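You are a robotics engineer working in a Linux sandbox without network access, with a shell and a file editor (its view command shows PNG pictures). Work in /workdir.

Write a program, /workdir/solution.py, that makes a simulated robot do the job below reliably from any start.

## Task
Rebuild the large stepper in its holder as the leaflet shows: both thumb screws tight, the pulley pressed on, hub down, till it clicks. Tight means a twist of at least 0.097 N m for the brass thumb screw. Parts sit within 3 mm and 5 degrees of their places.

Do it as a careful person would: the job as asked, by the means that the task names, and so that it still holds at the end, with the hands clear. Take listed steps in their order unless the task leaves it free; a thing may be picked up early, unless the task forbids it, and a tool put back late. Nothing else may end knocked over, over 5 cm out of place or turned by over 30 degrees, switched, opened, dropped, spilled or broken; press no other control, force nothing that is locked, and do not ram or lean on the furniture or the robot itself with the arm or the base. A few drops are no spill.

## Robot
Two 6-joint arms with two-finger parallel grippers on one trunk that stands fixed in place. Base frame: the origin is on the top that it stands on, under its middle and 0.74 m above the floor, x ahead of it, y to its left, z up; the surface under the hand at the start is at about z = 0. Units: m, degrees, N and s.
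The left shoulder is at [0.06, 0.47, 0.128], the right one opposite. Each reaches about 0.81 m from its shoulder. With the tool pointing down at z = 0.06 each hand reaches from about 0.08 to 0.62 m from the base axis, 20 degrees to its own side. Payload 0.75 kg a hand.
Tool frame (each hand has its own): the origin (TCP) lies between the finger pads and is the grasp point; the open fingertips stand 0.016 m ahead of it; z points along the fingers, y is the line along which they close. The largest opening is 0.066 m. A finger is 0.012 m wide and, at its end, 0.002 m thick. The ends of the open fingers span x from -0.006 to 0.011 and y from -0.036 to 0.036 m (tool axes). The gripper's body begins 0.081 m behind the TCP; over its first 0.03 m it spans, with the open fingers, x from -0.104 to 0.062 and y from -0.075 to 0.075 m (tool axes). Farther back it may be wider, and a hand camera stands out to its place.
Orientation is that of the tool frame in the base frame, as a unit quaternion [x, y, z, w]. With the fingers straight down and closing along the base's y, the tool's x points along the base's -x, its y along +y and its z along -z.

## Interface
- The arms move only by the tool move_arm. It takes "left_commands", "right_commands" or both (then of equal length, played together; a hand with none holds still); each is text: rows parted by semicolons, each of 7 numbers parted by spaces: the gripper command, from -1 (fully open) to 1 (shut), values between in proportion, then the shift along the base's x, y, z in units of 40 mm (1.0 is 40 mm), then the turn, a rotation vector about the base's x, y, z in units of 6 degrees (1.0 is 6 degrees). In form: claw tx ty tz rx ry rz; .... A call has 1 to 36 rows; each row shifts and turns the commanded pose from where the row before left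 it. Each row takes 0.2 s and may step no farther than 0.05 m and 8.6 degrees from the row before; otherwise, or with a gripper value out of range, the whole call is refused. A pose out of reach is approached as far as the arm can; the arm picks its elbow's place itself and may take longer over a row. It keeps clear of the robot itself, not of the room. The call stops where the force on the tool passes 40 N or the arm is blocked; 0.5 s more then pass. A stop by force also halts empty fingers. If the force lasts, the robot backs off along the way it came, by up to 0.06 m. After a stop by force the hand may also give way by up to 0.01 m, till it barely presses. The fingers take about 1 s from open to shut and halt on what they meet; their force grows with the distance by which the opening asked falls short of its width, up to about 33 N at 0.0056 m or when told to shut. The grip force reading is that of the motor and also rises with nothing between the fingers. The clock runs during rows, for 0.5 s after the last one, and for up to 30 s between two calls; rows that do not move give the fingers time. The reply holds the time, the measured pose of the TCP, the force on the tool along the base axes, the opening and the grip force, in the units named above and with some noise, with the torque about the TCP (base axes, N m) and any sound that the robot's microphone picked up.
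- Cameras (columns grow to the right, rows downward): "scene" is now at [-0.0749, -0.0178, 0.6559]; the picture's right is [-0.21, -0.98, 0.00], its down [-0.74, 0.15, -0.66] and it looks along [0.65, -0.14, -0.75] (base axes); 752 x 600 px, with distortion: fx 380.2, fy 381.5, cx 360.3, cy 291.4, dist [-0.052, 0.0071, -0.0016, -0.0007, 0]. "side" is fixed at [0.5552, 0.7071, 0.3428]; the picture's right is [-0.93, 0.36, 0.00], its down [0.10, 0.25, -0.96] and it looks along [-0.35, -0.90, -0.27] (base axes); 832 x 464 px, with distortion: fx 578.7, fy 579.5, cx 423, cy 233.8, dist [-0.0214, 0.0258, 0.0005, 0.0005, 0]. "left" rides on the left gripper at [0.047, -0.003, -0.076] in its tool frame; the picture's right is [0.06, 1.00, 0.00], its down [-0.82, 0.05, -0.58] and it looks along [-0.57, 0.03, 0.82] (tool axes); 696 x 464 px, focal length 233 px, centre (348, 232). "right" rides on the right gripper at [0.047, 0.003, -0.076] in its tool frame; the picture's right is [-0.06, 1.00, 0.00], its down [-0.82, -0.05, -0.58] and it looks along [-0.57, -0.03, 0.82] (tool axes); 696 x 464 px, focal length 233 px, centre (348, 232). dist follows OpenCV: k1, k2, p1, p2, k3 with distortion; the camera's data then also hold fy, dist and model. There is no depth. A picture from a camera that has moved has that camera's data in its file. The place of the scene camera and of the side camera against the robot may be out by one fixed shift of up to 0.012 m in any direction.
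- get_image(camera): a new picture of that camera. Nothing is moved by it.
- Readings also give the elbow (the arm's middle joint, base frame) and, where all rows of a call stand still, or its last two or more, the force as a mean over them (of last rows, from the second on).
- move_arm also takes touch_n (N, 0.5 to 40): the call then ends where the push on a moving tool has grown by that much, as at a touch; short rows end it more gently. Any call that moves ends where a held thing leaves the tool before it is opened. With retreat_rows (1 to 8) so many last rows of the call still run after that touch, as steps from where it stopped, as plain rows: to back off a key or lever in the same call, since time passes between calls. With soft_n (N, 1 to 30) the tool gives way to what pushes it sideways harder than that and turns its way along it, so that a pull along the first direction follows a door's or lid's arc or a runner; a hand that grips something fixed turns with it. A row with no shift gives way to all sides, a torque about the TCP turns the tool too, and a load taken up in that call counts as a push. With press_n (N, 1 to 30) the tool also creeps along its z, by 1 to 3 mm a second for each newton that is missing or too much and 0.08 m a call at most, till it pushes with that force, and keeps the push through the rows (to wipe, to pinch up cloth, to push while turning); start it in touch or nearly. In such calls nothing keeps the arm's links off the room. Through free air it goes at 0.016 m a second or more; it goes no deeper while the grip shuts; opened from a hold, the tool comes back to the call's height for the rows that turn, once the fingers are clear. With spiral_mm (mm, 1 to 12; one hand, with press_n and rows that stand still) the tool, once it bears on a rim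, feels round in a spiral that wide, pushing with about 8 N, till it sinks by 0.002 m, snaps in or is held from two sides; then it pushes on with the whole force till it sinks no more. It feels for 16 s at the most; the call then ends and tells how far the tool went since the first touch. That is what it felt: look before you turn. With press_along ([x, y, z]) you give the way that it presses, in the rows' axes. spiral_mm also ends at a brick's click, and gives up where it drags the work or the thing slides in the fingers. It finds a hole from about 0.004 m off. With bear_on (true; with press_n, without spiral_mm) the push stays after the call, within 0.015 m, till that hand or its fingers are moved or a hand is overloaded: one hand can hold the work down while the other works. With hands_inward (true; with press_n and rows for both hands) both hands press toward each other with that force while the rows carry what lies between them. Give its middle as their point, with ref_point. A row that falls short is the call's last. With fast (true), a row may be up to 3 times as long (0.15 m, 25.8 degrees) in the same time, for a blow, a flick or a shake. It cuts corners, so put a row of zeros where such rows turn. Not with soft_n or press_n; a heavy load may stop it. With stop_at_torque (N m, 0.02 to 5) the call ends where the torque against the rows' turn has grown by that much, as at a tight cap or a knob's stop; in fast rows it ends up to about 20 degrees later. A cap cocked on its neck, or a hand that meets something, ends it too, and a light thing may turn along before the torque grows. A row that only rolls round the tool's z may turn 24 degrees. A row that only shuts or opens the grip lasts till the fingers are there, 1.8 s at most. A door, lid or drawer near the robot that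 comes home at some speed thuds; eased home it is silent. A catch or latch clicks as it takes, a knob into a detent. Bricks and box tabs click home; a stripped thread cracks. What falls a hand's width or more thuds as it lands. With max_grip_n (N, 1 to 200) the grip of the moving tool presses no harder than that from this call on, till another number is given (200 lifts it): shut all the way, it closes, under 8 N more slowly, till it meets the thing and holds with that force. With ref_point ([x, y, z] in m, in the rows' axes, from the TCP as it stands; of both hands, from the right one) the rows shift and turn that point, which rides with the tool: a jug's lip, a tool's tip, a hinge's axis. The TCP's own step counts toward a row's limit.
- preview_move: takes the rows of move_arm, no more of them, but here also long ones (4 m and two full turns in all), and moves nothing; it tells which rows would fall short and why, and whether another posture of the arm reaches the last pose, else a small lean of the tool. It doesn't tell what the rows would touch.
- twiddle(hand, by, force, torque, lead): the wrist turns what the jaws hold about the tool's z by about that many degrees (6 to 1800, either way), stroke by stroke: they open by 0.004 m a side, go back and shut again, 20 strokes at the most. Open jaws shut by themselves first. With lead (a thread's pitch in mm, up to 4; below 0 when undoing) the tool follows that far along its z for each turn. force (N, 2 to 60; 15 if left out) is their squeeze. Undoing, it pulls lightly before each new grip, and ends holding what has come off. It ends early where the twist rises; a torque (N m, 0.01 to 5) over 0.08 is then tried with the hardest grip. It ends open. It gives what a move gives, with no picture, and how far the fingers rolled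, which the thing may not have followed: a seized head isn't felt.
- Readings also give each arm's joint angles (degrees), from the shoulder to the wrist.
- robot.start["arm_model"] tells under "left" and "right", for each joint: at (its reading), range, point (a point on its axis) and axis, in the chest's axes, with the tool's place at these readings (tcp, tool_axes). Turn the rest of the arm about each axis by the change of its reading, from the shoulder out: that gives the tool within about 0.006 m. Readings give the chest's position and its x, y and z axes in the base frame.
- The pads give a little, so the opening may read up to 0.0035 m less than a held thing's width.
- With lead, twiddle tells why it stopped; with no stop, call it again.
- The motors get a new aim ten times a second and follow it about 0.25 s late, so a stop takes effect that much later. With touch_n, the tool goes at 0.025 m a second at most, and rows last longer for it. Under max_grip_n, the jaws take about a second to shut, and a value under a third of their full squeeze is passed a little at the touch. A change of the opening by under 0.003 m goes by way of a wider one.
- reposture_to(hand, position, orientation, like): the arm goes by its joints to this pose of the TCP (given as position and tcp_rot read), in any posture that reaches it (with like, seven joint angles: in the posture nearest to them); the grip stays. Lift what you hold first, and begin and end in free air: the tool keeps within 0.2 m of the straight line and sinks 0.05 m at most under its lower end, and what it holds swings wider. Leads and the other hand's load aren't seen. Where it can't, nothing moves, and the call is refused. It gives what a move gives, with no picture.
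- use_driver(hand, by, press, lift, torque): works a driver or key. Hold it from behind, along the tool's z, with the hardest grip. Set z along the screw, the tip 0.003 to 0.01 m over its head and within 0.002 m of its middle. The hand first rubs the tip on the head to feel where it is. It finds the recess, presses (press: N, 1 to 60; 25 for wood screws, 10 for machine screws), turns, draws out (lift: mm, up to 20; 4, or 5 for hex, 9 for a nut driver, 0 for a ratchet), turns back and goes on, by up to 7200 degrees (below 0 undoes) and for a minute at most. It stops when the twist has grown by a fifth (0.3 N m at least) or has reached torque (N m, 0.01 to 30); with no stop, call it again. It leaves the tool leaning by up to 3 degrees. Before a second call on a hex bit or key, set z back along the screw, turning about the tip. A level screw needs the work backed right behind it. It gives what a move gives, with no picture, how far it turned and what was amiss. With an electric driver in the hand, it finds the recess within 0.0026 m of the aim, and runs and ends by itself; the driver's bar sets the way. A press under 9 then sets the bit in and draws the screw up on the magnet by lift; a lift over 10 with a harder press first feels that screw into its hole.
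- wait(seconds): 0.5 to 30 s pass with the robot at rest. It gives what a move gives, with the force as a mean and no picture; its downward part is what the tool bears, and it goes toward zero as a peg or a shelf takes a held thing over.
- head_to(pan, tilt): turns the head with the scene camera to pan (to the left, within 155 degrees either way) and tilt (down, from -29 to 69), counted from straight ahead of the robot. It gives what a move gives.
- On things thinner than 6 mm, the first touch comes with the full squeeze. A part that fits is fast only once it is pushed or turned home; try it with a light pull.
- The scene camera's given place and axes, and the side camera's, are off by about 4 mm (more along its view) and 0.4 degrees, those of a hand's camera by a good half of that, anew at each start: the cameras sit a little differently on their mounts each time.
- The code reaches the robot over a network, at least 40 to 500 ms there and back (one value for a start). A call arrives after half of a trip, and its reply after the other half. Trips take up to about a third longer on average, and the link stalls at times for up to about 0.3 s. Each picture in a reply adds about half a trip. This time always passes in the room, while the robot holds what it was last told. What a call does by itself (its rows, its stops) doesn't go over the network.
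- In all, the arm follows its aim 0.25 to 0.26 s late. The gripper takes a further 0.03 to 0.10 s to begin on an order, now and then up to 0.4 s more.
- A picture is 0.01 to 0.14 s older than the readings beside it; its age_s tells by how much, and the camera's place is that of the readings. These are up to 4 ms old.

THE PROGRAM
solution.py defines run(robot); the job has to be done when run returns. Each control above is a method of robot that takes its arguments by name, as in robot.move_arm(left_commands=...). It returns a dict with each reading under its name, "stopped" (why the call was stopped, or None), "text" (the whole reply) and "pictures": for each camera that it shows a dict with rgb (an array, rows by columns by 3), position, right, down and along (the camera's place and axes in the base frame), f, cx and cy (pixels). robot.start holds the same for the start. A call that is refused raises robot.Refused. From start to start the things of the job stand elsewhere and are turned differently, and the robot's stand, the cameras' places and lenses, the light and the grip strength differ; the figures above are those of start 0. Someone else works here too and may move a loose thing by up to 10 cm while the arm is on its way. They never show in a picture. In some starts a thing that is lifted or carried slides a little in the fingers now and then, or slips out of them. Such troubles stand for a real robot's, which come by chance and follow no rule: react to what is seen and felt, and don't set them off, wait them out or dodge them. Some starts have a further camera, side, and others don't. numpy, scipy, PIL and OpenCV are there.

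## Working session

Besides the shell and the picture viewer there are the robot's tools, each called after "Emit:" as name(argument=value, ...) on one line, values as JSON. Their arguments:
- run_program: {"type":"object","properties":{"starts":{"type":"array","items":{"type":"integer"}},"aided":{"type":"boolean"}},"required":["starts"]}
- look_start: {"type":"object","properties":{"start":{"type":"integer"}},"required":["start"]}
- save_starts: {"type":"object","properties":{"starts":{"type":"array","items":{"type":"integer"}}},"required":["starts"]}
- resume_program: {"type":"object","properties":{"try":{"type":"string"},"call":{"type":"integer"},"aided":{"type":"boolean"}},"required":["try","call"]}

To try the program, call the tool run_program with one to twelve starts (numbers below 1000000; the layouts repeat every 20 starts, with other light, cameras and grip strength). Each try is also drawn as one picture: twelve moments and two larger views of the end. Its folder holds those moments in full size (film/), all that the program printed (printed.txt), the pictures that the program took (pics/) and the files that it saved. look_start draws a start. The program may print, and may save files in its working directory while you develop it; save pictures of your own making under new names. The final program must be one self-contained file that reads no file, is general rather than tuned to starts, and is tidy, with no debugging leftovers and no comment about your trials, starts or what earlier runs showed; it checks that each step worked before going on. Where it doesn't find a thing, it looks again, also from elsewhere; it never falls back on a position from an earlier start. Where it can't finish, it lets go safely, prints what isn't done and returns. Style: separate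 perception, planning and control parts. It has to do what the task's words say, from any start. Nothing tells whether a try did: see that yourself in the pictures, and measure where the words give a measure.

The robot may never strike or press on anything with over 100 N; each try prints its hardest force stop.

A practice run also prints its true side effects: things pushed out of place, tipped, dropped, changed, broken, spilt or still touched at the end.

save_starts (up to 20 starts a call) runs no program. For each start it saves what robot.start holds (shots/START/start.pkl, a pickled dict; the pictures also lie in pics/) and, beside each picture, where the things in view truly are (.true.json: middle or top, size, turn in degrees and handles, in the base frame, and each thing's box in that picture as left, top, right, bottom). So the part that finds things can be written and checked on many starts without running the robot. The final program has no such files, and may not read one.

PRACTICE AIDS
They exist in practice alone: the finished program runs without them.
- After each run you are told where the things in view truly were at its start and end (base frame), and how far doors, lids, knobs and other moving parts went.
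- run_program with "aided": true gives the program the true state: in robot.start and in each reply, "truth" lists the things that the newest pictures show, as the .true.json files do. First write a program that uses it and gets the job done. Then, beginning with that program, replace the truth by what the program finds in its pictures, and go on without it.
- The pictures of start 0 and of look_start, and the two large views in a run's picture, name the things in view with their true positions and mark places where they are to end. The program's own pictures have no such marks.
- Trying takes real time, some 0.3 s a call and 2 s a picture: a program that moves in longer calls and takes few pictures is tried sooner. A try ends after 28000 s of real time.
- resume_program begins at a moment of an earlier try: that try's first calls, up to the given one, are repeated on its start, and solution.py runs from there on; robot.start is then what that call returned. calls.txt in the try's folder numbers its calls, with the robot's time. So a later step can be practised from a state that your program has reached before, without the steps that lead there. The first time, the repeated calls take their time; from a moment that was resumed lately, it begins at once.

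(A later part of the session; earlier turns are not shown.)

```bash
cd /workdir && cat src/f_eyes.py src/f_survey.py
```

```text
# =============================================================================
# Perception, part 3: following the things with the hands' cameras
# =============================================================================
FIT_FLOOR = spread(0.15, 0.15)      # no fit is trusted more than this


def merit(fit):
    return fit.support * min(1.0, fit.visible / 20) - 0.004 * fit.surprise ** 2


def locate(view, shape, prior, covariance, screens, moves=(np.eye(4),), round_=False):
    """The best fit of a shape anywhere that the prior allows; moves are leans or slides to search from."""
    corners = np.vstack(shape.skin)
    size = np.linalg.norm(corners, axis=1).max()
    across = np.eye(3) - np.outer(*[unit(prior[:3, :3].T @ prior[:3, 3])] * 2)
    reach = 3 * np.sqrt(np.linalg.eigvalsh(across @ covariance[:3, :3] @ across)[-1])
    spin = 0.0 if round_ else 2.5 * np.sqrt(covariance[5, 5])
    pixel = np.linalg.norm(prior[:3, 3]) / view.focal
    if reach + spin * size < 4 * pixel and len(moves) == 1:
        return fit_edges(view, shape, prior, covariance, screens=screens, reaches=(5, 3, 2.5))
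    step = 5 * pixel / size
    yaws = np.arange(-int(spin / step), int(spin / step) + 1) * step
    found = [search_shifts(view, shape, prior @ move @ turn(Z * yaw), reach, screens) for yaw in yaws for move in moves]
    starts = [prior] + [T for _, T in sorted(found, key=lambda entry: -entry[0])[:2 + len(moves) // 4]]
    return max((fit_edges(view, shape, prior, covariance, start, screens) for start in starts), key=merit)


def evidence(fit):
    """Like merit, but a fit that accounts for more edges counts for more."""
    return fit.visible * (merit(fit) - 0.5)


def guises(thing):
    """How a thing seen from afar may truly rest: its shape and its pose in the believed frame."""
    kind, found = thing.kind, [(thing.shape, np.eye(4))] + thing.guises
    if kind.symmetry:
        return [(shape, T @ turn(Z * quarter * np.pi / 2)) for shape, T in found for quarter in range(4 // kind.symmetry)]
    return found


def wobbles(kind, T, leaning):
    """Moves, in its own frame, to search for a resting thing from. It may lean on the edge of something."""
    if abs(T[2, 2]) < 0.7:
        across = unit(np.cross(Z, T[:3, 2]))
        turns = [Z * yaw + across * pitch for yaw in (0, -7, 7, -14, 14) for pitch in ((-14, -7, 7, 14) if leaning else (0,))]
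    else:
        turns = [lean * np.r_[way, 0] for lean in (12, 24) for way in circle(1, count=8)[1]] if leaning else [0 * Z]
    return [turned_about(T, kind.middle(T), vector * DEG) for vector in turns]


STREAKED = {ROTOR: (69, 83, 3.2, 5), PULLEY: (10.5, 14.5, 9.6, 6)}     # the shaft and the teeth: from, to, radius, half width


def streak_side(view, kind, T, screens):
    """Near 1 if a part's lengthwise streaks show at the right end, near -1 if at the other, 0 if that can't be seen."""
    low, high, radius, half = STREAKED[kind]
    aside, streaks = np.linspace(-half, half, 19)[:, None], []
    for end in T, T @ kind.end_for_end:
        facing = unit(inverse(end)[:3, 3] * [1, 1, 0])
        arc = facing * np.sqrt(np.maximum(radius ** 2 - aside ** 2, 0)) + np.cross(Z, facing) * aside
        points = carry(end, (arc + np.linspace(low, high, 11)[:, None, None] * Z) * MM)
        clear = view.holds(view.project(points[:, 9]), 10)
        for shape, place, margin in [(kind.shape, end, -0.3 * MM), *screens]:
            clear &= ~shape.hides(carry(inverse(place), points[:, 9]), inverse(place)[:3, 3], margin)
        if clear.sum() < 5:
            return 0.0
        steps = np.median(np.diff(view.sample(view.tones[..., 0], view.project(points[clear])), axis=1), axis=0)
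        streaks.append(np.abs(steps - np.median(steps)).sum() + view.faint)
    return (streaks[0] - streaks[1]) / sum(streaks)


class Eyes:
    """Takes pictures with the hands' cameras and brings the belief up to date."""
    CONVINCING = 0.55       # the merit of a fit that is believed anywhere
    PASSABLE = 0.45         # and of one that is believed where the thing was expected

    def __init__(self, robot, belief, things):
        self.robot, self.belief, self.things = robot, belief, things

    def picture(self, hand):
        view = View(self.robot.get_image(camera=hand.name)["pictures"][hand.name])
        hand.note_reading(view.place @ inverse(hand.given_mount))
        return view

    def calibrate_mount(self, view, hand):
        """Finds how the camera sits on the hand from where the fingers show."""
        seen = hand.state("mount").inverse()
        fit = fit_edges(view, fingers_shape(hand.opening), seen.T, self.belief.covariance(seen), reaches=(14, 8, 4, 2.5))
        if fit.support > 0.75:
            self.belief.update(seen, fit.T, fit.information, spread(0.1, 0.05), fit.pull)
        return fit.support > 0.75

    def screens(self, hand, thing):
        """What may hide a thing: the fingers and the things next to it."""
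        to_camera = inverse(hand.camera().T)
        near = [other for other in self.things if other is not thing and other.found
                and (other.parent is hand or np.linalg.norm(other.T[:3, 3] - thing.T[:3, 3]) < 0.12)]
        return [(fingers_shape(hand.opening), to_camera @ hand.T, 0.8 * MM)] + [
            (other.shape, to_camera @ other.T, 0.0 if other.parent or other.kind is HOLDER else 1 * MM)
            for other in near]

    def fit(self, view, hand, thing, doubt=0.0, guise=None, **options):
        shape, label = guise or (thing.shape, np.eye(4))
        seen = hand.camera().inverse() @ thing.estimate() @ label
        return locate(view, shape, seen.T, self.belief.covariance(seen) + FIT_FLOOR + doubt,
                      self.screens(hand, thing), round_=not thing.kind.symmetry, **options)

    def accept(self, hand, thing, fit):
        if merit(fit) < (self.PASSABLE if fit.visible > 40 else self.CONVINCING):
            return False
        self.belief.update(hand.camera().inverse() @ thing.estimate(), fit.T, fit.information, FIT_FLOOR, fit.pull)
        return True

    def measure(self, view, hand, thing):
        """Finds a thing where it should be, unless it shows clearly better a little way off."""
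        fit, moved = self.fit(view, hand, thing), None
        if thing.held:
            searches = ((1.5, 2), 0.95, 0.035, [np.eye(4)]), ((5, 7), 0.7, 0.1, thing.slides())
        else:
            searches = ((4, 5), 0.7, 0.1, [np.eye(4)]),
        for doubt, content, gain, moves in searches:
            if merit(fit) < content and fit.visible > 25:
                wider = self.fit(view, hand, thing, thing.freedom(*doubt), moves=moves)
                if merit(wider) > max(merit(fit) + gain, self.CONVINCING) and wider.visible > 25:
                    fit, moved = wider, doubt
        if moved:
            thing.loosen(*np.array(moved) * max(1.0, fit.surprise / 2))
        return self.accept(hand, thing, fit)

    def look(self, hand, things):
        """One picture. Gives those of the things that it shows."""
        view = self.picture(hand)
        return [thing for thing in things if self.measure(view, hand, thing)]

    def fit_guises(self, view, hand, thing, options):
        """Fits each guise, also leaning if none fits well. Gives each one's fit, guise and doubt, the best first."""
        kind, found = thing.kind, []
        for leaning in False, True:
            for shape, label in options:
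                T = thing.T @ label
                doubt = kind.resting_doubt(T, 4, 8) * (leaning or abs(label[2, 2]) < 0.999)
                fit = self.fit(view, hand, thing, doubt, (shape, label), moves=wobbles(kind, T, leaning))
                found.append((fit, (shape, label), doubt))
            if max(merit(entry[0]) for entry in found) > 0.7:
                break
        return sorted(found, key=lambda entry: -merit(entry[0]))

    def right_way_round(self, view, hand, thing, found):
        """Those fits, or ones with the other end up if the picture says so, and whether it is plain."""
        kind, (fit, (shape, label), _) = thing.kind, found[0]
        if kind in (REAR_CAP, FRONT_CAP):
            turned = self.fit_guises(view, hand, thing, [(shape, T @ kind.end_for_end) for _, T in guises(thing)])
            lead = (evidence(fit) - evidence(turned[0][0])) / max(fit.visible, turned[0][0].visible, 1)
            return found if lead > 0 else turned, abs(lead) > 0.04
        if kind is PULLEY or (kind is ROTOR and not is_upright(thing.T @ label)):
            side = streak_side(view, kind, fit.T, self.screens(hand, thing)); self.info = [side]
            return found if side > -0.15 else self.fit_guises(view, hand, thing, [(shape, label @ kind.end_for_end)]), abs(side) > 0.3
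        return found, True

    def identify(self, hand, thing, margin):
        """The first close look: which way round does the thing rest? Any other way has to fit worse by the margin."""
        view, kind = self.picture(hand), thing.kind
        found, plain = self.right_way_round(view, hand, thing, self.fit_guises(view, hand, thing, guises(thing)))
        fit, (shape, label), doubt = found[0]
        rivals = [other for other, _, _ in found if merit(other) > merit(fit) - margin and not kind.alike(other.T, fit.T)]
        if merit(fit) < self.CONVINCING or (margin and (rivals or not plain)):
            return False
        thing.shape = shape
        thing.relabel(label)
        self.belief.loosen(thing, doubt)
        thing.identified = self.accept(hand, thing, fit)
        return True

    def assume_level(self, thing):
        """If a thing seems to stand level, on the table or on a board, it does."""
        T = thing.T
        sigma = np.sqrt(np.diag(self.belief.covariance(thing.estimate())))
        if tilt_of(T) < 2 * DEG + 2 * sigma[3:5].max() < 7 * DEG:
            level = standing(*T[:3, 3], yaw_of(T))
            self.belief.update(thing.estimate(), level, np.diag([0, 0, 0, 1, 1, 0]) / (0.25 * DEG) ** 2)


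# =============================================================================
# Perception, part 4: finding the things anywhere on the table
# =============================================================================
# Against the table top's colour: brightness, red over blue, green over both; then how far each varies.
PAINTS = {"table": ((-0.05, 0.0, 0.0), (0.35, 0.045, 0.02)), "wood": ((0.05, 0.46, 0.02), (0.35, 0.12, 0.025)),
          "paper": ((0.32, 0.23, -0.02), (0.12, 0.04, 0.02)), "silver": ((0.1, 0.15, -0.045), (0.3, 0.045, 0.02)),
          "steel": ((-0.5, 0.13, -0.045), (0.3, 0.06, 0.025)), "black": ((-1.2, 0.15, -0.04), (0.3, 0.2, 0.06)),
          "copper": ((-0.85, 0.6, -0.05), (0.35, 0.2, 0.05)), "orange": ((-0.2, 1.1, -0.03), (0.35, 0.25, 0.05)),
          "brass": ((-0.3, 1.05, 0.19), (0.5, 0.3, 0.07)), "blue": ((-0.7, -0.75, -0.06), (0.5, 0.25, 0.06))}
RUDDY, BRIGHT, DULL = ("copper", "orange"), ("silver", "paper", "steel"), ("steel", "black", "silver")


def patch(radii, heights):
    return np.array([(*point, z) for z in heights for radius in radii for point in circle(radius, count=12)[0]]) * MM


def frame_patch():
    points = rectangle(65.4, 65.4, count=8)[0]
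    return np.c_[points, np.full(len(points), 15.5)][(points[:, 1] > -32) | (np.abs(points[:, 0]) > 13)] * MM


# Points of each kind, the paints that show there and their usual share. A kind is spotted by its first entry.
COATS = {HOLDER: [(frame_patch(), RUDDY, 0.8), (patch([3], [14]) - Y * 32.7 * MM, DULL, 0.8)],
         STATOR: [(patch([19, 22], [37]), RUDDY, 0.35), (patch([11, 24], [20, 38]), RUDDY + ("black",), 0.8)],
         REAR_CAP: [(patch([12, 24], [15]), BRIGHT, 0.9)],
         FRONT_CAP: [(patch([12, 24], [17]), BRIGHT, 0.9)],
         ROTOR: [(patch([5, 11], [17, 29, 41]), DULL, 0.9)],
         SCREW: [(patch([2, 4], [70, 76]), ("brass",), 0.7)],
         PULLEY: [(patch([3, 7], [6, 14]), ("blue",), 0.8)]}


@dataclass
class Leaflet:
    """The leaflet leans back from its foot. T lies in the middle of the foot, with x pointing back."""
    T: np.ndarray
    WIDTH, LEAN = 0.43, 36 * DEG

    def clearance(self, points):
        behind, aside, height = np.moveaxis(carry(inverse(self.T), points), -1, 0)
        return np.maximum(height * np.sin(self.LEAN) - behind * np.cos(self.LEAN), np.abs(aside) - self.WIDTH / 2 - 0.02)


class Chart:
    """The paints in a picture, which can be looked up at any place over the table."""
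    CELL = 3 * MM
    GRID = np.stack(np.meshgrid(np.arange(0.06, 0.68, CELL), np.arange(-0.46, 0.46, CELL), 0.0, indexing="ij"), axis=-1)[:, :, 0]

    def __init__(self, view, camera):
        self.view, self.to_camera = view, inverse(camera)
        red, green, blue = np.moveaxis(np.log(cv2.GaussianBlur(view.rgb, (0, 0), 0.7) + 8), 2, 0)
        tones = np.dstack([(red + green + blue) / 3, red - blue, green - (red + blue) / 2])
        pixels = self.pixels(self.GRID[:140:2, 20:-20:2])
        top = view.sample(tones, pixels)[view.holds(pixels)]
        top = top[top[:, 0] > np.percentile(top[:, 0], 90) - 0.6]
        tones -= np.median(top[top[:, 1] < np.percentile(top[:, 1], 15) + 0.07], axis=0)
        odds = {name: (1 + (((tones - np.float32(mean)) / np.float32(deviation)) ** 2).sum(axis=2) / 6) ** -4.5
                for name, (mean, deviation) in PAINTS.items()}
        total = sum(odds.values()) + 1e-6
        self.paints = {name: value / total for name, value in odds.items()}

    def pixels(self, points):
        return self.view.project(carry(self.to_camera, points))

    def share(self, paints, points):
        """How much of these paints shows at a grid of points."""
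        pixels = self.pixels(points)
        return sum(self.view.sample(self.paints[name], pixels) for name in paints) * self.view.holds(pixels, 0)

    def coat(self, kind, T):
        """How well the paints fit a kind at that pose, from 0 to 1."""
        return np.prod([min(1.0, self.share(paints, carry(T, points)[None]).mean() / usual) ** 0.5
                        for points, paints, usual in COATS[kind]])

    def explain(self, shape, T, paints):
        """Fades a thing's paints where it stands, so that they aren't taken for something else."""
        covered = np.zeros(self.view.size[::-1], np.uint8)
        for corners in shape.skin:
            outline = np.round(np.clip(self.pixels(carry(T, corners)), -4000, 4000)).astype(np.int32)
            cv2.fillConvexPoly(covered, cv2.convexHull(outline), 1)
        for name in set(paints):
            self.paints[name][cv2.dilate(covered, np.ones((3, 3))) > 0] *= 0.3

    def spots(self, kind, height, allowed, count=5):
        """Where, at that height, the kind's paint shows most."""
        grid, size = self.GRID + Z * height, 2 * int(kind.girth * 0.45 * MM / self.CELL) + 1
        shown = self.share(COATS[kind][0][1], grid)
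        score = cv2.blur(shown, (size, size)) - 0.75 * cv2.blur(shown, (2 * size + 3, 2 * size + 3))
        peaks = (score >= cv2.dilate(score, np.ones((size + 4, size + 4)))) & (score > 0.05) & allowed
        return grid[peaks][np.argsort(-score[peaks])][:count]

    def leaflet(self):
        """The longest straight line with paper behind it and none before it."""
        best = (-np.inf,)
        for yaw in np.arange(-20, 20.1, 1.5) * DEG:
            T = standing(0.37, 0, 0, yaw) @ pose(-X * 0.37)
            paper = self.share(("paper", "silver"), carry(T, self.GRID + X * 0.1))
            step = cv2.filter2D(paper, -1, np.r_[-np.ones(5), 0, np.ones(5)][:, None] / 5)
            row = int(np.argmax(step.sum(axis=1)))
            if step[row].sum() > best[0]:
                best = step[row].sum(), T, row, paper[row:row + 20].max(axis=0, initial=0) * (step[row] > 0.3)
        length, T, row, shown = best
        covered = np.convolve(shown > 0.4, np.ones(int(Leaflet.WIDTH / self.CELL)), "same")
        middle = self.GRID[row, covered > covered.max() - 1.5].mean(axis=0)
        return Leaflet(T @ pose(middle + X * 0.1)) if length * self.CELL > 0.12 else None

    def free_places(self, allowed):
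        """Places on the bare table or a bare board, each with the room round it."""
        places = []
        for paint, height in ("table", 0.0), ("wood", BOARD_HEIGHT):
            grid = self.GRID + Z * height
            bare = (cv2.blur(self.share((paint,), grid), (3, 3)) > 0.5) & allowed
            room = cv2.distanceTransform(np.pad(bare, 1).astype(np.uint8), cv2.DIST_L2, 5)[1:-1, 1:-1] * self.CELL
            places += [entry for entry in zip(grid[::12, ::12].reshape(-1, 3), room[::12, ::12].ravel()) if entry[1] > 0.025]
        return places

    def clutter(self, height=0.09):
        """The upper corners of whatever large stands beside the work."""
        covered = (self.share(("table", "wood"), self.GRID) < 0.3) & (np.abs(self.GRID[..., 1]) > 0.385)
        outlines = cv2.findContours(covered.astype(np.uint8), cv2.RETR_EXTERNAL, cv2.CHAIN_APPROX_SIMPLE)[0]
        return [self.GRID[outline[:, 0, 1], outline[:, 0, 0]] + Z * height for outline in outlines
                if cv2.contourArea(outline) * self.CELL ** 2 > 15e-4]


@dataclass
class Sighting:
    kind: Kind
    shape: Shape
    T: np.ndarray
    support: float          # by the picture's edges
    score: float = 0.0      # with its paints and earlier disappointments weighed in

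    @property
    def middle(self):
        return self.kind.middle(self.T)

    def near(self, point, distance):
        return np.linalg.norm((self.middle - point)[:2]) < distance


def sightings(chart, kind, allowed, screens):
    """Every place in a picture where a kind might stand or lie."""
    view, camera, found = chart.view, inverse(chart.to_camera), []
    reach = min(16.0, 0.35 * kind.girth) * MM
    for tipped in (0.0,) if kind.symmetry else (0.0, np.pi / 2):
        shape = SLEEVED_SCREW if kind is SCREW and not tipped else kind.shape
        yaws = np.arange(0, 360, 12) if tipped else np.arange(0, 360 // kind.symmetry, 8) if kind.symmetry else np.zeros(1)
        height = carry(kind.on_table((0, 0), 0, tipped), COATS[kind][0][0])[:, 2].mean()
        for spot in chart.spots(kind, height, allowed):
            priors = [kind.on_table(spot, yaw * DEG, tipped) for yaw in yaws]
            tried = [(*search_shifts(view, shape, chart.to_camera @ prior, reach, screens, 1.0 + 0.5 * bool(kind.symmetry)), prior)
                     for prior in priors]
            tried.sort(key=lambda entry: -entry[0] - 0.5 * chart.coat(kind, camera @ entry[1]))
            for _, start, prior in tried[:6 if tipped else 3]:
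                fit = fit_edges(view, shape, chart.to_camera @ prior, kind.resting_doubt(prior, 12, 8), start, screens, (3, 2.5))
                usual = 0.85 if tipped else 1.0
                found.append(Sighting(kind, shape, camera @ fit.T, usual * (fit.support - 0.004 * fit.surprise ** 2)))
    return found


class Survey:
    """Finds roughly where the loose things are, in pictures of the whole table."""
    SURE, LIKELY = 0.62, 0.35       # the scores that replace a belief, and that start one
    ORDER = (HOLDER, STATOR, REAR_CAP, FRONT_CAP, PULLEY, SCREW, ROTOR)

    def __init__(self, robot, belief, things):
        self.robot, self.belief, self.things = robot, belief, things
        self.leaflet, self.places, self.clutter, self.refuted = None, [], [], []
        self.pan = None
        belief.put("head", np.eye(4), spread(7, 0.4))     # the scene camera's error

    def allowed(self):
        """The cells of a chart that the arms can work at."""
        x, y, _ = np.moveaxis(Chart.GRID, -1, 0)
        return ((x > 0.08) & (x < 0.62) & (np.abs(y) < 0.43) & (np.hypot(x - 0.06, np.abs(y) - 0.47) > 0.15)
                & (self.leaflet.clearance(Chart.GRID) > 0))

    def from_head(self, pan):
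        """One picture of the scene camera. It has to show the leaflet, which bounds the work."""
        if pan != self.pan:
            self.robot.head_to(pan=pan, tilt=58)
            self.belief.loosen("head", spread(1.5, 0.1))
            self.pan = pan
        view = View(self.robot.get_image(camera="scene")["pictures"]["scene"])
        camera = self.belief.exact(view.place) @ self.belief.get("head")
        chart = Chart(view, camera.T)
        self.leaflet = self.leaflet or chart.leaflet()
        if self.leaflet:
            self.places, self.clutter = chart.free_places(self.allowed()), chart.clutter()
            self.search(chart, camera, [])

    def from_hand(self, view, hand):
        chart, fingers = Chart(view, hand.camera().T), fingers_shape(hand.opening)
        chart.explain(fingers, hand.T, PAINTS)
        self.search(chart, hand.camera(), [(fingers, chart.to_camera @ hand.T, 0.8 * MM)])

    def refute(self, thing):
        """A close look didn't show the thing where it was believed to be."""
        self.refuted.append((thing.kind, thing.middle))
        thing.lose()

    def search(self, chart, camera, screens):
        """Goes through the kinds, the plainest first. What is found explains its part of the picture."""
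        def explain(thing):
            paints = [name for _, names, _ in COATS[thing.kind] for name in names]
            chart.explain(thing.shape, thing.T, paints + list(DULL) * (thing.kind is not PULLEY))
            placed.append(thing)

        def seen(kind):
            if kind not in cache:
                cache[kind] = sightings(chart, kind, self.allowed(), screens)
            return self.ranked(cache[kind], chart, placed)
        placed, cache = [], {}
        sought = [thing for kind in self.ORDER for thing in self.things
                  if thing.kind is kind and not (thing.identified or thing.parent)]
        for thing in self.things:
            if thing not in sought:
                explain(thing)
        for thing in sought:
            found = seen(thing.kind)
            if thing.kind is REAR_CAP and any(other.kind is FRONT_CAP for other in sought):
                alike = seen(FRONT_CAP)
                found.sort(key=lambda mine: -mine.score - max([other.score for other in alike if not other.near(mine.middle, 0.04)],
                                                              default=0.0))
            if found and found[0].score > (self.SURE if thing.found else self.LIKELY):
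                self.take(thing, found, camera)
            if thing.found:
                explain(thing)

    def ranked(self, found, chart, placed):
        """Those of the sightings whose place is still free, the likeliest first."""
        for sighting in found:
            letdowns = sum(kind is sighting.kind and sighting.near(point, 0.015) for kind, point in self.refuted)
            sighting.score = sighting.support * chart.coat(sighting.kind, sighting.T) * 0.75 ** letdowns
        return sorted((sighting for sighting in found
                       if not any(sighting.near(other.middle, 0.35 * (other.kind.girth + sighting.kind.girth) * MM)
                                  for other in placed if not (other.kind is HOLDER or other.held))),
                      key=lambda sighting: -sighting.score)

    def take(self, thing, found, camera):
        """Believes the first sighting. For a round part, those of its other ways to rest there are kept as guises."""
        kind, best, T = thing.kind, found[0], found[0].T
        lying = tilt_of(T) > 45 * DEG
        prior = kind.on_table(best.middle, np.arctan2(T[1, 2], T[0, 2]) if lying else yaw_of(T), lying * np.pi / 2)
        thing.shape = best.shape
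        thing.set_loose(prior, kind.resting_doubt(prior, 60, 30 if kind.symmetry or lying else 0.1))
        sight = unit(T[:3, :3].T @ (best.middle - camera.T[:3, 3]))
        error = spread(1.5, 1.0 if kind is HOLDER else (8, 8, 3) if kind.symmetry else (4, 4, 90))
        error[:3, :3] += np.outer(sight, sight) * (40 * MM) ** 2
        middle = pose(Z * kind.waist * MM)
        self.belief.update(camera.inverse() @ thing.estimate() @ middle, inverse(camera.T) @ T @ middle, np.linalg.inv(error))
        others = [best]
        for other in found if not kind.symmetry else ():
            distinct = all(angle_between(other.T[:3, 2], known.T[:3, 2]) > 30 * DEG for known in others)
            if distinct and other.near(best.middle, kind.height * MM) and other.score > 0.6 * best.score:
                others.append(other)
        thing.guises = [(other.shape, inverse(T) @ other.T) for other in others[1:4]]
```

```bash
cd /workdir && cat src/g_planning.py src/h_control.py
```

```text
# =============================================================================
# Planning: which hand takes a part and how, and the ways between
# =============================================================================
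TRAVEL_HEIGHT = 0.128       # above the upright screws and the finished motor
ARRIVAL = 18                # mm; how far above its first gate a part arrives
PAD_MIDDLE = 3.0            # mm; along the tool's x
STEEPEST = 57 * DEG         # the most that the tool is tilted
TWIST_OPENING = 25 * MM     # clear of a screw's head and of the shaft beside it
TRUNK = np.c_[circle(0.045, count=8)[0], np.full(8, 0.6)]


def tool_pose(heading, tilt):
    """The fingers point down, or by tilt towards the heading; the camera is then on the under side."""
    return turn(Z * heading) @ turn(Y * (np.pi - tilt))


def slant(T):
    """How far a tool pose is from pointing down."""
    return np.pi - tilt_of(T)


def raised(T, height):
    return pose(Z * height) @ T


@dataclass(eq=False)
class Grip:
    """A way to hold a part, in the part's frame."""
    T: np.ndarray           # the tool's pose
    touch: np.ndarray       # the point between the fingertips
    width: float

    @property
    def approach_opening(self):
        return min(FULL_OPENING, self.width + 20 * MM)


def release_opening(width):
    return min(FULL_OPENING, width + 9 * MM)


def top_grip(kind, heading, tilt):
    """Takes an upright part with the fingertips as low as they may go."""
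    T = tool_pose(heading, tilt)
    low, high = kind.grip
    tip = np.array([PAD_MIDDLE, 0, FINGERTIP])
    sag = carry(T, tip)[2] - carry(T, finger_section(0, 1, 0))[:, 2].min()
    touch = tip - Z * min(3.0, (high - low) / 3)
    return Grip(pose((Z * (low + sag - carry(T, tip)[2]) - carry(T, touch) * [1, 1, 0]) * MM) @ T, Z * low * MM, kind.width * MM)


def waist_grip(kind, heading, tilt):
    """Takes a part round its middle, however it lies."""
    pad = np.array([PAD_MIDDLE, 0, FINGERTIP - np.clip(kind.girth / 5, 3, 6)])
    return Grip(pose(Z * kind.waist * MM) @ tool_pose(heading, tilt) @ pose(-pad * MM), Z * kind.waist * MM, kind.girth * MM)


def end_grip(heading, side):
    """Takes a lying rotor by its bearings' outer faces, which stay free when it has rolled against something."""
    middle, pad = Z * ROTOR_LENGTH / 2 * MM, np.array([PAD_MIDDLE, 0, FINGERTIP + 7])
    return Grip(pose(middle) @ tool_pose(heading, np.pi / 2) @ turn(Z * side * np.pi / 2) @ pose(-pad * MM), middle, ROTOR_LENGTH * MM)


def twist_grip(heading, tilt, roll):
    """Takes a thumb screw's head halfway between the pads' middle and the axis that the wrist rolls about."""
    low = SCREW.grip[0]
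    T = pose(Z * (low + 3) * MM) @ tool_pose(heading, tilt) @ turn(Z * roll) @ pose(np.array([-PAD_MIDDLE / 2, 0, 3 - FINGERTIP]) * MM)
    return Grip(T, Z * low * MM, SCREW.width * MM)


def grips(kind, T):
    """The ways to take a part that rests at T."""
    if is_upright(T):
        headings = (90, 270) if kind is REAR_CAP else range(0, 360, 90 if kind.symmetry else 20)    # never on the plug
        return [top_grip(kind, heading * DEG, tilt * DEG) for heading in headings for tilt in (-15, 0, 10, 20, 30, 38, 45)]
    headings = np.arctan2(T[2, 1], T[2, 0]) + np.arange(0, 360, 180 if tilt_of(T) < 135 * DEG else 30) * DEG
    found = [waist_grip(kind, heading, tilt * DEG) for heading in headings for tilt in range(-180, 180, 5)]
    if kind is ROTOR:
        found += [end_grip(heading * DEG, side) for heading in range(0, 360, 10) for side in (1, -1)]
    return [grip for grip in found if slant(T @ grip.T) < STEEPEST]


@functools.lru_cache(maxsize=32)
def gripper_points(opening):
    """Points all over the fingers, and over the gripper's body up to the wrist, in the tool's frame."""
    fingers = np.vstack([finger_section(opening, side, back) for side in (1, -1) for back in (0, 6, 14, 24, 36, 50, 64)])
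    across = np.linspace(-75, 75, 11)
    front = [(x, y, -81) for x in np.linspace(-104, 62, 12) for y in across]
    sides = [(x, y, z) for x in (-104, 62) for y in across for z in (-96, -111)]
    wrist = [(*point, z) for point in circle(45, count=8)[0] for z in (-150, -200)]
    return fingers * MM, np.array(front + sides + wrist) * MM


class Obstacles:
    """The table's things as outlines with heights, and the leaflet as a slope."""

    def __init__(self, bodies, leaflet):
        """bodies: the corners of each convex body, and how far they may be off."""
        self.leaflet = leaflet
        self.columns = [(ConvexHull(corners[:, :2]).equations, corners[:, 2].max(), doubt) for corners, doubt in bodies]
        self.boxes = np.array([np.r_[corners[:, :2].min(axis=0), corners.max(axis=0)] for corners, _ in bodies])

    def clearance(self, points, matters=0.03):
        """How far the points keep from everything, up to the distance that matters."""
        low, high = points.min(axis=0) - matters, points.max(axis=0) + matters
        near = (self.boxes[:, :2] < high[:2]).all(axis=1) & (self.boxes[:, 2:] > low).all(axis=1)
        gaps = [np.maximum((points[:, :2] @ sides[:, :2].T + sides[:, 2]).max(axis=1) - doubt, points[:, 2] - top).min()
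                for sides, top, doubt in itertools.compress(self.columns, near)]
        return min(gaps + [matters, self.leaflet.clearance(points).min()])


def strain(hand, T):
    """How near a pose brings the arm to its limits: 0 is easy, infinite is out of the question."""
    _, shoulder, elbow, forearm, pitch, roll = hand.angles_for(T) / DEG
    bend = elbow - hand.linkage.crank / DEG
    margins = np.array([(bend - 14) / 36, (shoulder + 24) / 10, (67 - shoulder) / 6, (80 - abs(forearm)) / 35,
                        (pitch - 15) / 20, (121 - pitch) / 8, (166 - abs(roll)) / 20])
    return np.inf if margins.min() < 0 else float((np.clip(1 - margins, 0, 1) ** 2).sum() * 3 + abs(roll) / 1200)


def crowding(obstacles, T, opening):
    """The same for how near the gripper comes to other things, and its body to the boards."""
    fingers, body = (carry(T, group) for group in gripper_points(opening))
    fingers, body = obstacles.clearance(fingers) / MM, min(obstacles.clearance(body), body[:, 2].min() - BOARD_HEIGHT) / MM
    if fingers < 0.5 or body < 5:
        return np.inf
    return 2 * np.clip(1 - fingers / 8, 0, 1) ** 2 + 3 * np.clip(1 - body / 25, 0, 1) ** 2


def pose_cost(hand, T, rise, obstacles, opening):
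    """The cost of coming down to a tool pose from rise above it."""
    cost = strain(hand, T) if slant(T) < STEEPEST else np.inf
    cost = cost if cost == np.inf else max(cost, strain(hand, raised(T, rise)))
    camera_over = T[2, 0] > 0.1
    return cost if cost == np.inf else cost + crowding(obstacles, T, opening) + slant(T) ** 2 + 0.25 * camera_over


def overhang(shape, T, tool):
    """How far a tool pose has to rise for the fingertips to be level with the top of a shape."""
    return carry(T, np.vstack(shape.skin))[:, 2].max() - carry(tool, gripper_points(0.0)[0])[:, 2].min()


@dataclass
class Plan:
    cost: float
    hand: Hand
    grip: Grip


def cheapest(options, cost=lambda option: option.cost):
    return min((option for option in options if cost(option) < np.inf), key=cost, default=None)


class Planner:
    """Finds ways for one part, from where it rests to its seat or to a better place on the table."""
    DETOUR = 8.0        # the cost of handling it once more

    def __init__(self, hands, kind, seat, obstacles, places):
        self.hands, self.kind, self.seat, self.obstacles, self.places = hands, kind, seat, obstacles, places
        self.settings = {}

    def takings(self, T, options):
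        """Every hand and grip that can take it from T, the easiest first."""
        plans = [Plan(pose_cost(hand, T @ grip.T, overhang(self.kind.shape, T, T @ grip.T) + 0.03, self.obstacles,
                                grip.approach_opening), hand, grip) for hand in self.hands for grip in options]
        return sorted((plan for plan in plans if plan.cost < np.inf), key=lambda plan: plan.cost)

    def setting(self, hand, hold, width):
        """The cost of setting it on its seat with the tool at hold in its frame, and its best turn there."""
        kind = self.kind
        options = [(pose_cost(hand, self.seat @ turn(Z * yaw) @ hold, (kind.gates[0] + ARRIVAL) * MM, self.obstacles,
                              release_opening(width)), yaw)
                   for yaw in np.arange(0, 360, 360 // kind.symmetry if kind.symmetry else 15) * DEG]
        return min(options)

    def transfer(self, T):
        """The easiest way to take it from T straight to its seat, or None. Only a screw goes there from lying."""
        def total(plan):
            key = (plan.hand, *np.round(plan.grip.T[:3] if self.kind.symmetry else plan.grip.T[2:3], 3).ravel())
            if key not in self.settings:
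                self.settings[key] = self.setting(plan.hand, plan.grip.T, plan.grip.width)[0]
            return Plan(plan.cost + self.settings[key], plan.hand, plan.grip)
        options = [grip for grip in grips(self.kind, T) if slant(grip.T) < STEEPEST] if is_upright(T) or self.kind is SCREW else []
        return cheapest(map(total, self.takings(T, options)))

    def outlook(self, T):
        """What is left to do once it rests at T."""
        if is_upright(T) or self.kind is SCREW:
            plan = self.transfer(T)
            return plan.cost if plan else np.inf
        plans = self.takings(T, [grip for grip in grips(self.kind, T) if slant(grip.T) < STEEPEST][1::2])
        return plans[0].cost + self.DETOUR if plans else np.inf

    def free_places(self, lying, count):
        """Places with room for it, near the seat but not too near, and apart from each other."""
        radius = ((0.5 * self.kind.height if lying else 0.7 * self.kind.girth) + 14) * MM
        chosen = []
        for point, room in sorted(self.places, key=lambda place: np.linalg.norm(place[0] - self.seat[:3, 3])):
            if (room > radius and self.obstacles.clearance(point[None], 0.1) > radius
                    and all(np.linalg.norm(point - other) > 0.06 for other in chosen)):
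                chosen.append(point)
        return chosen[:count]

    def puttings(self, hand, hold, width, lying):
        """The poses on the table that it can be given with this hold, each with its cost, the easiest first."""
        kind, options = self.kind, []
        by_ends = abs(hold[2, 1]) > 0.7
        heading = np.arctan2(hold[1, 2], hold[0, 2]) if by_ends else np.arctan2(-hold[0, 1], hold[1, 1])
        for tipped in (np.pi / 2, -np.pi / 2) if lying else (0.0,):
            rest = pose(X * np.sin(tipped) * (kind.waist - kind.height / 2) * MM) @ kind.rest(tipped) @ turn(-Z * heading)
            for point in self.free_places(lying, 12) if slant(rest @ hold) < STEEPEST else ():
                goals = [standing(*point, yaw * DEG) @ rest for yaw in range(0, 360, 30)]
                costs = [(pose_cost(hand, goal @ hold, 0.06, self.obstacles, release_opening(width)), goal) for goal in goals]
                options += costs if lying else [min(costs, key=lambda option: option[0])]
        return sorted((option for option in options if option[0] < np.inf), key=lambda option: option[0])

    def putting(self, hand, hold, width, ways=(False, True)):
        """The best of those poses, upright if that can be done, with the cost of all that follows. Or None."""
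        for lying in ways:
            if not (self.kind.symmetry if lying else self.kind is SCREW):
                options = self.puttings(hand, hold, width, lying)[:60 if lying else 5]
                best = cheapest([(cost + self.outlook(goal), goal) for cost, goal in options], lambda option: option[0])
                if best:
                    return best
        return None

    def relay(self, T):
        """The easiest way to take it from T to a place where it rests better, or None."""
        takings = self.takings(T, grips(self.kind, T))
        for lying in False, True:
            able = [plan for plan in takings if (slant(plan.grip.T) < STEEPEST) != lying]
            found = [(plan, self.putting(plan.hand, plan.grip.T, plan.grip.width, [lying])) for plan in able[:2 if lying else 8]]
            best = cheapest(Plan(plan.cost + putting[0], plan.hand, plan.grip) for plan, putting in found if putting)
            if best:
                return best
        return None


def plan_twist(hands, screw, obstacles):
    """The hand that turns a screw, and its heading and tilt in the screw's frame: as upright as the reach allows."""
    options = []
    for hand, tilt in itertools.product(hands, np.arange(0, 16, 2) * DEG):
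        heading = np.arctan2(*(screw.T[:3, 3] - hand.linkage.shoulder)[1::-1]) - yaw_of(screw.T)
        cost = pose_cost(hand, screw.T @ twist_grip(heading, tilt, 0.0).T, 0.0, obstacles, TWIST_OPENING)
        options.append((cost + (tilt / (6 * DEG)) ** 2, hand, heading, tilt))
    return cheapest(options, lambda option: option[0])


def plan_viewpoint(hand, point, distance, obstacles, swings=range(-90, 91, 30)):
    """An easy tool pose with the point that far ahead of the fingers, and its cost."""
    bearing = np.arctan2(*(point - hand.linkage.shoulder)[1::-1])
    options = []
    for swung, tilt in itertools.product(np.array(swings) * DEG, np.array([0, 12, 24, 36, 46]) * DEG):
        T = pose(point) @ tool_pose(bearing + swung, tilt) @ pose((-0.02, 0, -distance))
        options.append((pose_cost(hand, T, 0.0, obstacles, FULL_OPENING) + 0.1 * swung ** 2, T))
    return min(options, key=lambda option: option[0])[::-1]


def within_reach(linkage, T):
    """The pose, drawn level towards the shoulder if the arm would be stretched."""
    wrist = T[:3, 3] - T[:3, 2] * linkage.hand - linkage.shoulder
    farthest = np.sqrt(max((0.98 * (linkage.upper + linkage.fore)) ** 2 - wrist[2] ** 2, 0.01))
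    level = wrist * [1, 1, 0]
    return pose(-unit(level) * max(0.0, np.linalg.norm(level) - farthest)) @ T


def plan_route(hand, goal, load):
    """Tool poses from over here to over the goal, above everything. load is points in the tool's frame."""
    start, linkage = hand.T, hand.linkage
    points = np.vstack([*gripper_points(hand.opening), *load])
    first, last = hand.angles, hand.angles_for(goal)
    wrists = [T[:3, 3] - T[:3, 2] * linkage.hand for T in (start, goal)]
    count = int(max(np.abs(last - first).max() / (10 * DEG), np.linalg.norm(wrists[1] - wrists[0]) / 0.04)) + 2
    route = []
    for share in np.linspace(0, 1, count):
        T = hand.pose_for(first + share * (last - first))
        T[:3, 3] = wrists[0] + share * (wrists[1] - wrists[0]) + T[:3, 2] * linkage.hand
        route.append(within_reach(linkage, raised(T, max(0.0, TRAVEL_HEIGHT - carry(T, points)[:, 2].min()))))
    return route


# =============================================================================
# Control: moving a soft arm to where it is wanted
# =============================================================================
class Trouble(Exception):
    """A step didn't work."""


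def claw_for(opening):
    return float(np.clip(1 - 2 * opening / FULL_OPENING, -1, 1))


class Slack:
    """A Kalman filter for how far the joints come to rest behind their aim."""
    AIM, CENTRE, FRICTION, SAG = (slice(k, k + 6) for k in (0, 6, 12, 18))
    GIVE = np.array([0, 2.2, 1.6, 3.3, 3.3, 0]) * DEG       # for each kg of load and m of lever

    def __init__(self, linkage):
        self.linkage, self.load = linkage, 0.0
        self.state = np.r_[np.zeros(12), 0.25, 0.68, 0.4, 0.09, 0.08, 0.25, 0, 1.9, 1.5, 1.8, 1.8, 0] * DEG
        self.P = np.diag(np.r_[np.zeros(6), np.full(6, 0.08), 0.04, 0.1, 0.06, 0.03, 0.03, 0.04, 0, 0.3, 0.4, 0.8, 0.8, 0] * DEG) ** 2

    def terms(self, angles, heading):
        """The lag as a matrix on the state, and the part of it that the load adds."""
        axes, jacobian = self.linkage.forward(angles)[:3, :3], self.linkage.jacobian(angles)
        lever = axes[2] @ jacobian[:3]
        by_aim = -np.linalg.pinv(jacobian, 1e-3) @ np.block([[axes.T, np.zeros((3, 3))], [np.zeros((3, 3)), np.eye(3)]])
        return np.hstack([by_aim, np.eye(6), np.diag(heading), np.diag(lever)]), self.load * self.GIVE * lever

    def lag(self, angles, heading):
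        """heading: the way that each joint turned last, or zero for one that is to stay without creeping."""
        matrix, by_load = self.terms(angles, heading)
        return matrix @ self.state + by_load

    def doubt_aim(self):
        self.P[self.AIM], self.P[:, self.AIM] = 0, 0
        self.P[self.AIM, self.AIM] = spread((4, 4, 8), 1)

    def drift(self, amount):
        self.P[self.AIM, self.AIM] += spread(0.03, 0.01)
        self.P[self.CENTRE, self.CENTRE] += np.eye(6) * amount ** 2

    def learn(self, angles, heading, lag, moved):
        """Takes in the lag of the joints that moved. Gives how far the robot's aim lies from the one kept here."""
        matrix, by_load = self.terms(angles, heading)
        matrix, surprise = matrix[moved], (lag - by_load - matrix @ self.state)[moved]
        noise = matrix[:, self.AIM] @ spread(0.8, 0.08) @ matrix[:, self.AIM].T + np.eye(len(matrix)) * (0.08 * DEG) ** 2
        expected = matrix @ self.P @ matrix.T + noise
        expected *= max(1.0, surprise @ np.linalg.solve(expected, surprise) / 16)
        gain = self.P @ matrix.T @ np.linalg.inv(expected)
        self.state += gain @ surprise
        self.P -= gain @ matrix @ self.P
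        offset, self.state[self.AIM] = self.state[self.AIM].copy(), 0
        return offset


class Arm:
    """Drives one hand. Rows are steps from the robot's last aim, so that aim is kept here."""
    MOST_ROWS = 36
    GRID = 0.1 * MM         # the robot keeps its aim to this
    DEAD = 0.05 * DEG       # a joint is left alone for less than this
    STICKY = np.array([0.25, 0.1, 0.25, 0, 0, 0]) * DEG     # and a large one for less than this, if others can make up
    FEEL = 5 * DEG
    CARE = 1 / np.r_[0.3 * MM, 0.3 * MM, 2 * MM, 0.7 * DEG, 0.7 * DEG, 0.3 * DEG]

    def __init__(self, robot, hand):
        self.robot, self.hand, self.linkage = robot, hand, hand.linkage
        self.claw = -1.0
        self.slack = Slack(self.linkage)
        self.reply, self.heard = robot.start, ""
        self.guess_aim()

    def reading(self, what):
        return np.asarray(self.reply[f"{self.hand.name}_{what}"])

    def guess_aim(self):
        self.aim = self.linkage.forward(self.hand.angles + self.slack.lag(self.hand.angles, np.zeros(6)))
        self.slack.doubt_aim()

    def note(self, reply):
        self.reply = reply
        self.heard += " ".join(line for line in reply["text"].splitlines() if line.startswith("heard"))
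        self.hand.note_reading(read_pose(reply, self.hand.name))
        self.hand.opening = float(self.reading("opening"))
        return reply

    def send(self, aims, still=0):
        """Plays aims as rows, as many as each needs, and then rows that stand still."""
        rows = []
        for aim in aims:
            start = self.aim
            count = int(max(np.linalg.norm((aim - start)[:3, 3]) / 0.048,
                            np.linalg.norm(rotation_vector(aim @ inverse(start))) / (8.4 * DEG))) + 1
            for share in np.arange(1, count + 1) / count:
                goal = blend(start, aim, share)
                shift = np.round((goal - self.aim)[:3, 3] / self.GRID) * self.GRID
                rows.append(np.r_[shift / 0.04, rotation_vector(goal @ inverse(self.aim)) / (6 * DEG)])
                self.aim = pose(self.aim[:3, 3] + shift, goal[:3, :3])
        self.play(rows + [np.zeros(6)] * still)

    def play(self, rows, **options):
        for part in np.array_split(rows, (len(rows) - 1) // self.MOST_ROWS + 1):
            text = "; ".join(" ".join(f"{value:.5f}" for value in (self.claw, *row)) for row in part)
            reply = self.note(self.robot.move_arm(**{self.hand.name + "_commands": text}, **options))
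            if reply["stopped"] or "out of reach" in reply["text"]:
                self.guess_aim()
            if reply["stopped"]:
                raise Trouble(f"the {self.hand.name} arm was stopped: {reply['stopped']}")

    def follow_angles(self, targets, still=1, free=True):
        """Takes the joints through angles, aiming past each by its slack. free: nothing is being touched."""
        start = passed = self.hand.angles
        heading, stretch, doubled, aims = np.zeros(6), np.zeros(6), np.zeros(6, bool), []
        for target in targets:
            step = np.where(np.abs(target - passed) > self.DEAD, target - passed, 0)
            back = step * heading < 0
            stretch, doubled = np.where(back, 0, stretch) + np.abs(step), doubled | back
            heading, passed = np.where(step, np.sign(step), heading), passed + step
            aims.append(self.linkage.forward(passed + self.slack.lag(passed, heading)))
        self.send(aims, still)
        self.slack.drift(0.02 * DEG + 0.002 * np.linalg.norm(self.hand.angles - start))
        moved = stretch > np.where(doubled, 2.0, 0.4) * DEG
        if free and moved.any():
            offset = self.slack.learn(self.hand.angles, heading, self.linkage.solve(self.aim) - self.hand.angles, moved)
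            self.aim = pose(offset[:3]) @ self.aim @ turn(offset[3:])

    def paced(self, corners, step):
        """Joint angles along straight lines through true poses, at most step apart and closer at the ends."""
        lengths = [max(np.linalg.norm((B - A)[:3, 3]) / step, np.linalg.norm(rotation_vector(B @ inverse(A))) / (7.5 * DEG), 1e-6)
                   for A, B in zip(corners, corners[1:])]
        marks = np.r_[0, np.cumsum(lengths)]
        paces = np.ones(int(np.ceil(marks[-1])))
        if len(paces) > 2 and step > 5 * MM:
            paces = np.r_[0.4, paces[1:], 0.5, 0.25]
        places = np.interp(np.cumsum(paces) / paces.sum() * marks[-1], marks, np.arange(len(corners)))
        numbers = np.minimum(places.astype(int), len(corners) - 2)
        return [self.hand.angles_for(blend(corners[k], corners[k + 1], place - k)) for k, place in zip(numbers, places)]

    def travel(self, goal, load=()):
        """Up, across and down, with a pause before each change of way so that the joints catch up."""
        route = plan_route(self.hand, goal, load)
        up, across = self.paced([self.hand.T, route[0]], 0.025), self.paced(route, 0.04)
        self.follow_angles(up + across + across[-1:] * 2 + self.paced([route[-1], goal], 0.025), still=2)

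    def move(self, goal, step=0.01, **options):
        self.follow_angles(self.paced([self.hand.T, goal], step), **options)

    def bring(self, work, goal, step=0.008, **options):
        """Brings work, a frame that rides with the tool, to the goal. The wrist makes up for joints that stay."""
        hand = self.hand
        riding = inverse(hand.T) @ work
        target = hand.angles_for(goal @ inverse(riding))
        stays = np.abs(target - hand.angles) < self.STICKY
        motion = self.CARE[:, None] * (adjoint(inverse(riding)) @ self.linkage.jacobian(target))
        target[~stays] += np.linalg.lstsq(motion[:, ~stays], motion[:, stays] @ (target - hand.angles)[stays], rcond=None)[0]
        target[stays] = hand.angles[stays]
        self.move(hand.pose_for(target), step, **options)

    def relax(self):
        """Stays where it is and stops pushing."""
        self.follow_angles([self.hand.angles], still=0)

    def set_opening(self, opening, squeeze=200):
        self.claw = claw_for(opening)
        self.play([np.zeros(6)], max_grip_n=squeeze)

    def roll(self, angle):
        """Turns the last joint alone."""
        count = int(np.ceil(abs(angle) / (23 * DEG)))
        self.aim = self.aim @ turn(Z * angle)
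        self.play([np.r_[0, 0, 0, self.aim[:3, 2] * angle / count / (6 * DEG)]] * count)

    def feel(self):
        """One short roll. Gives the torque that it took (N m), the joint's own friction included."""
        self.roll(self.FEEL)
        return -float(self.reading("wrist_torque") @ self.hand.T[:3, 2])
```

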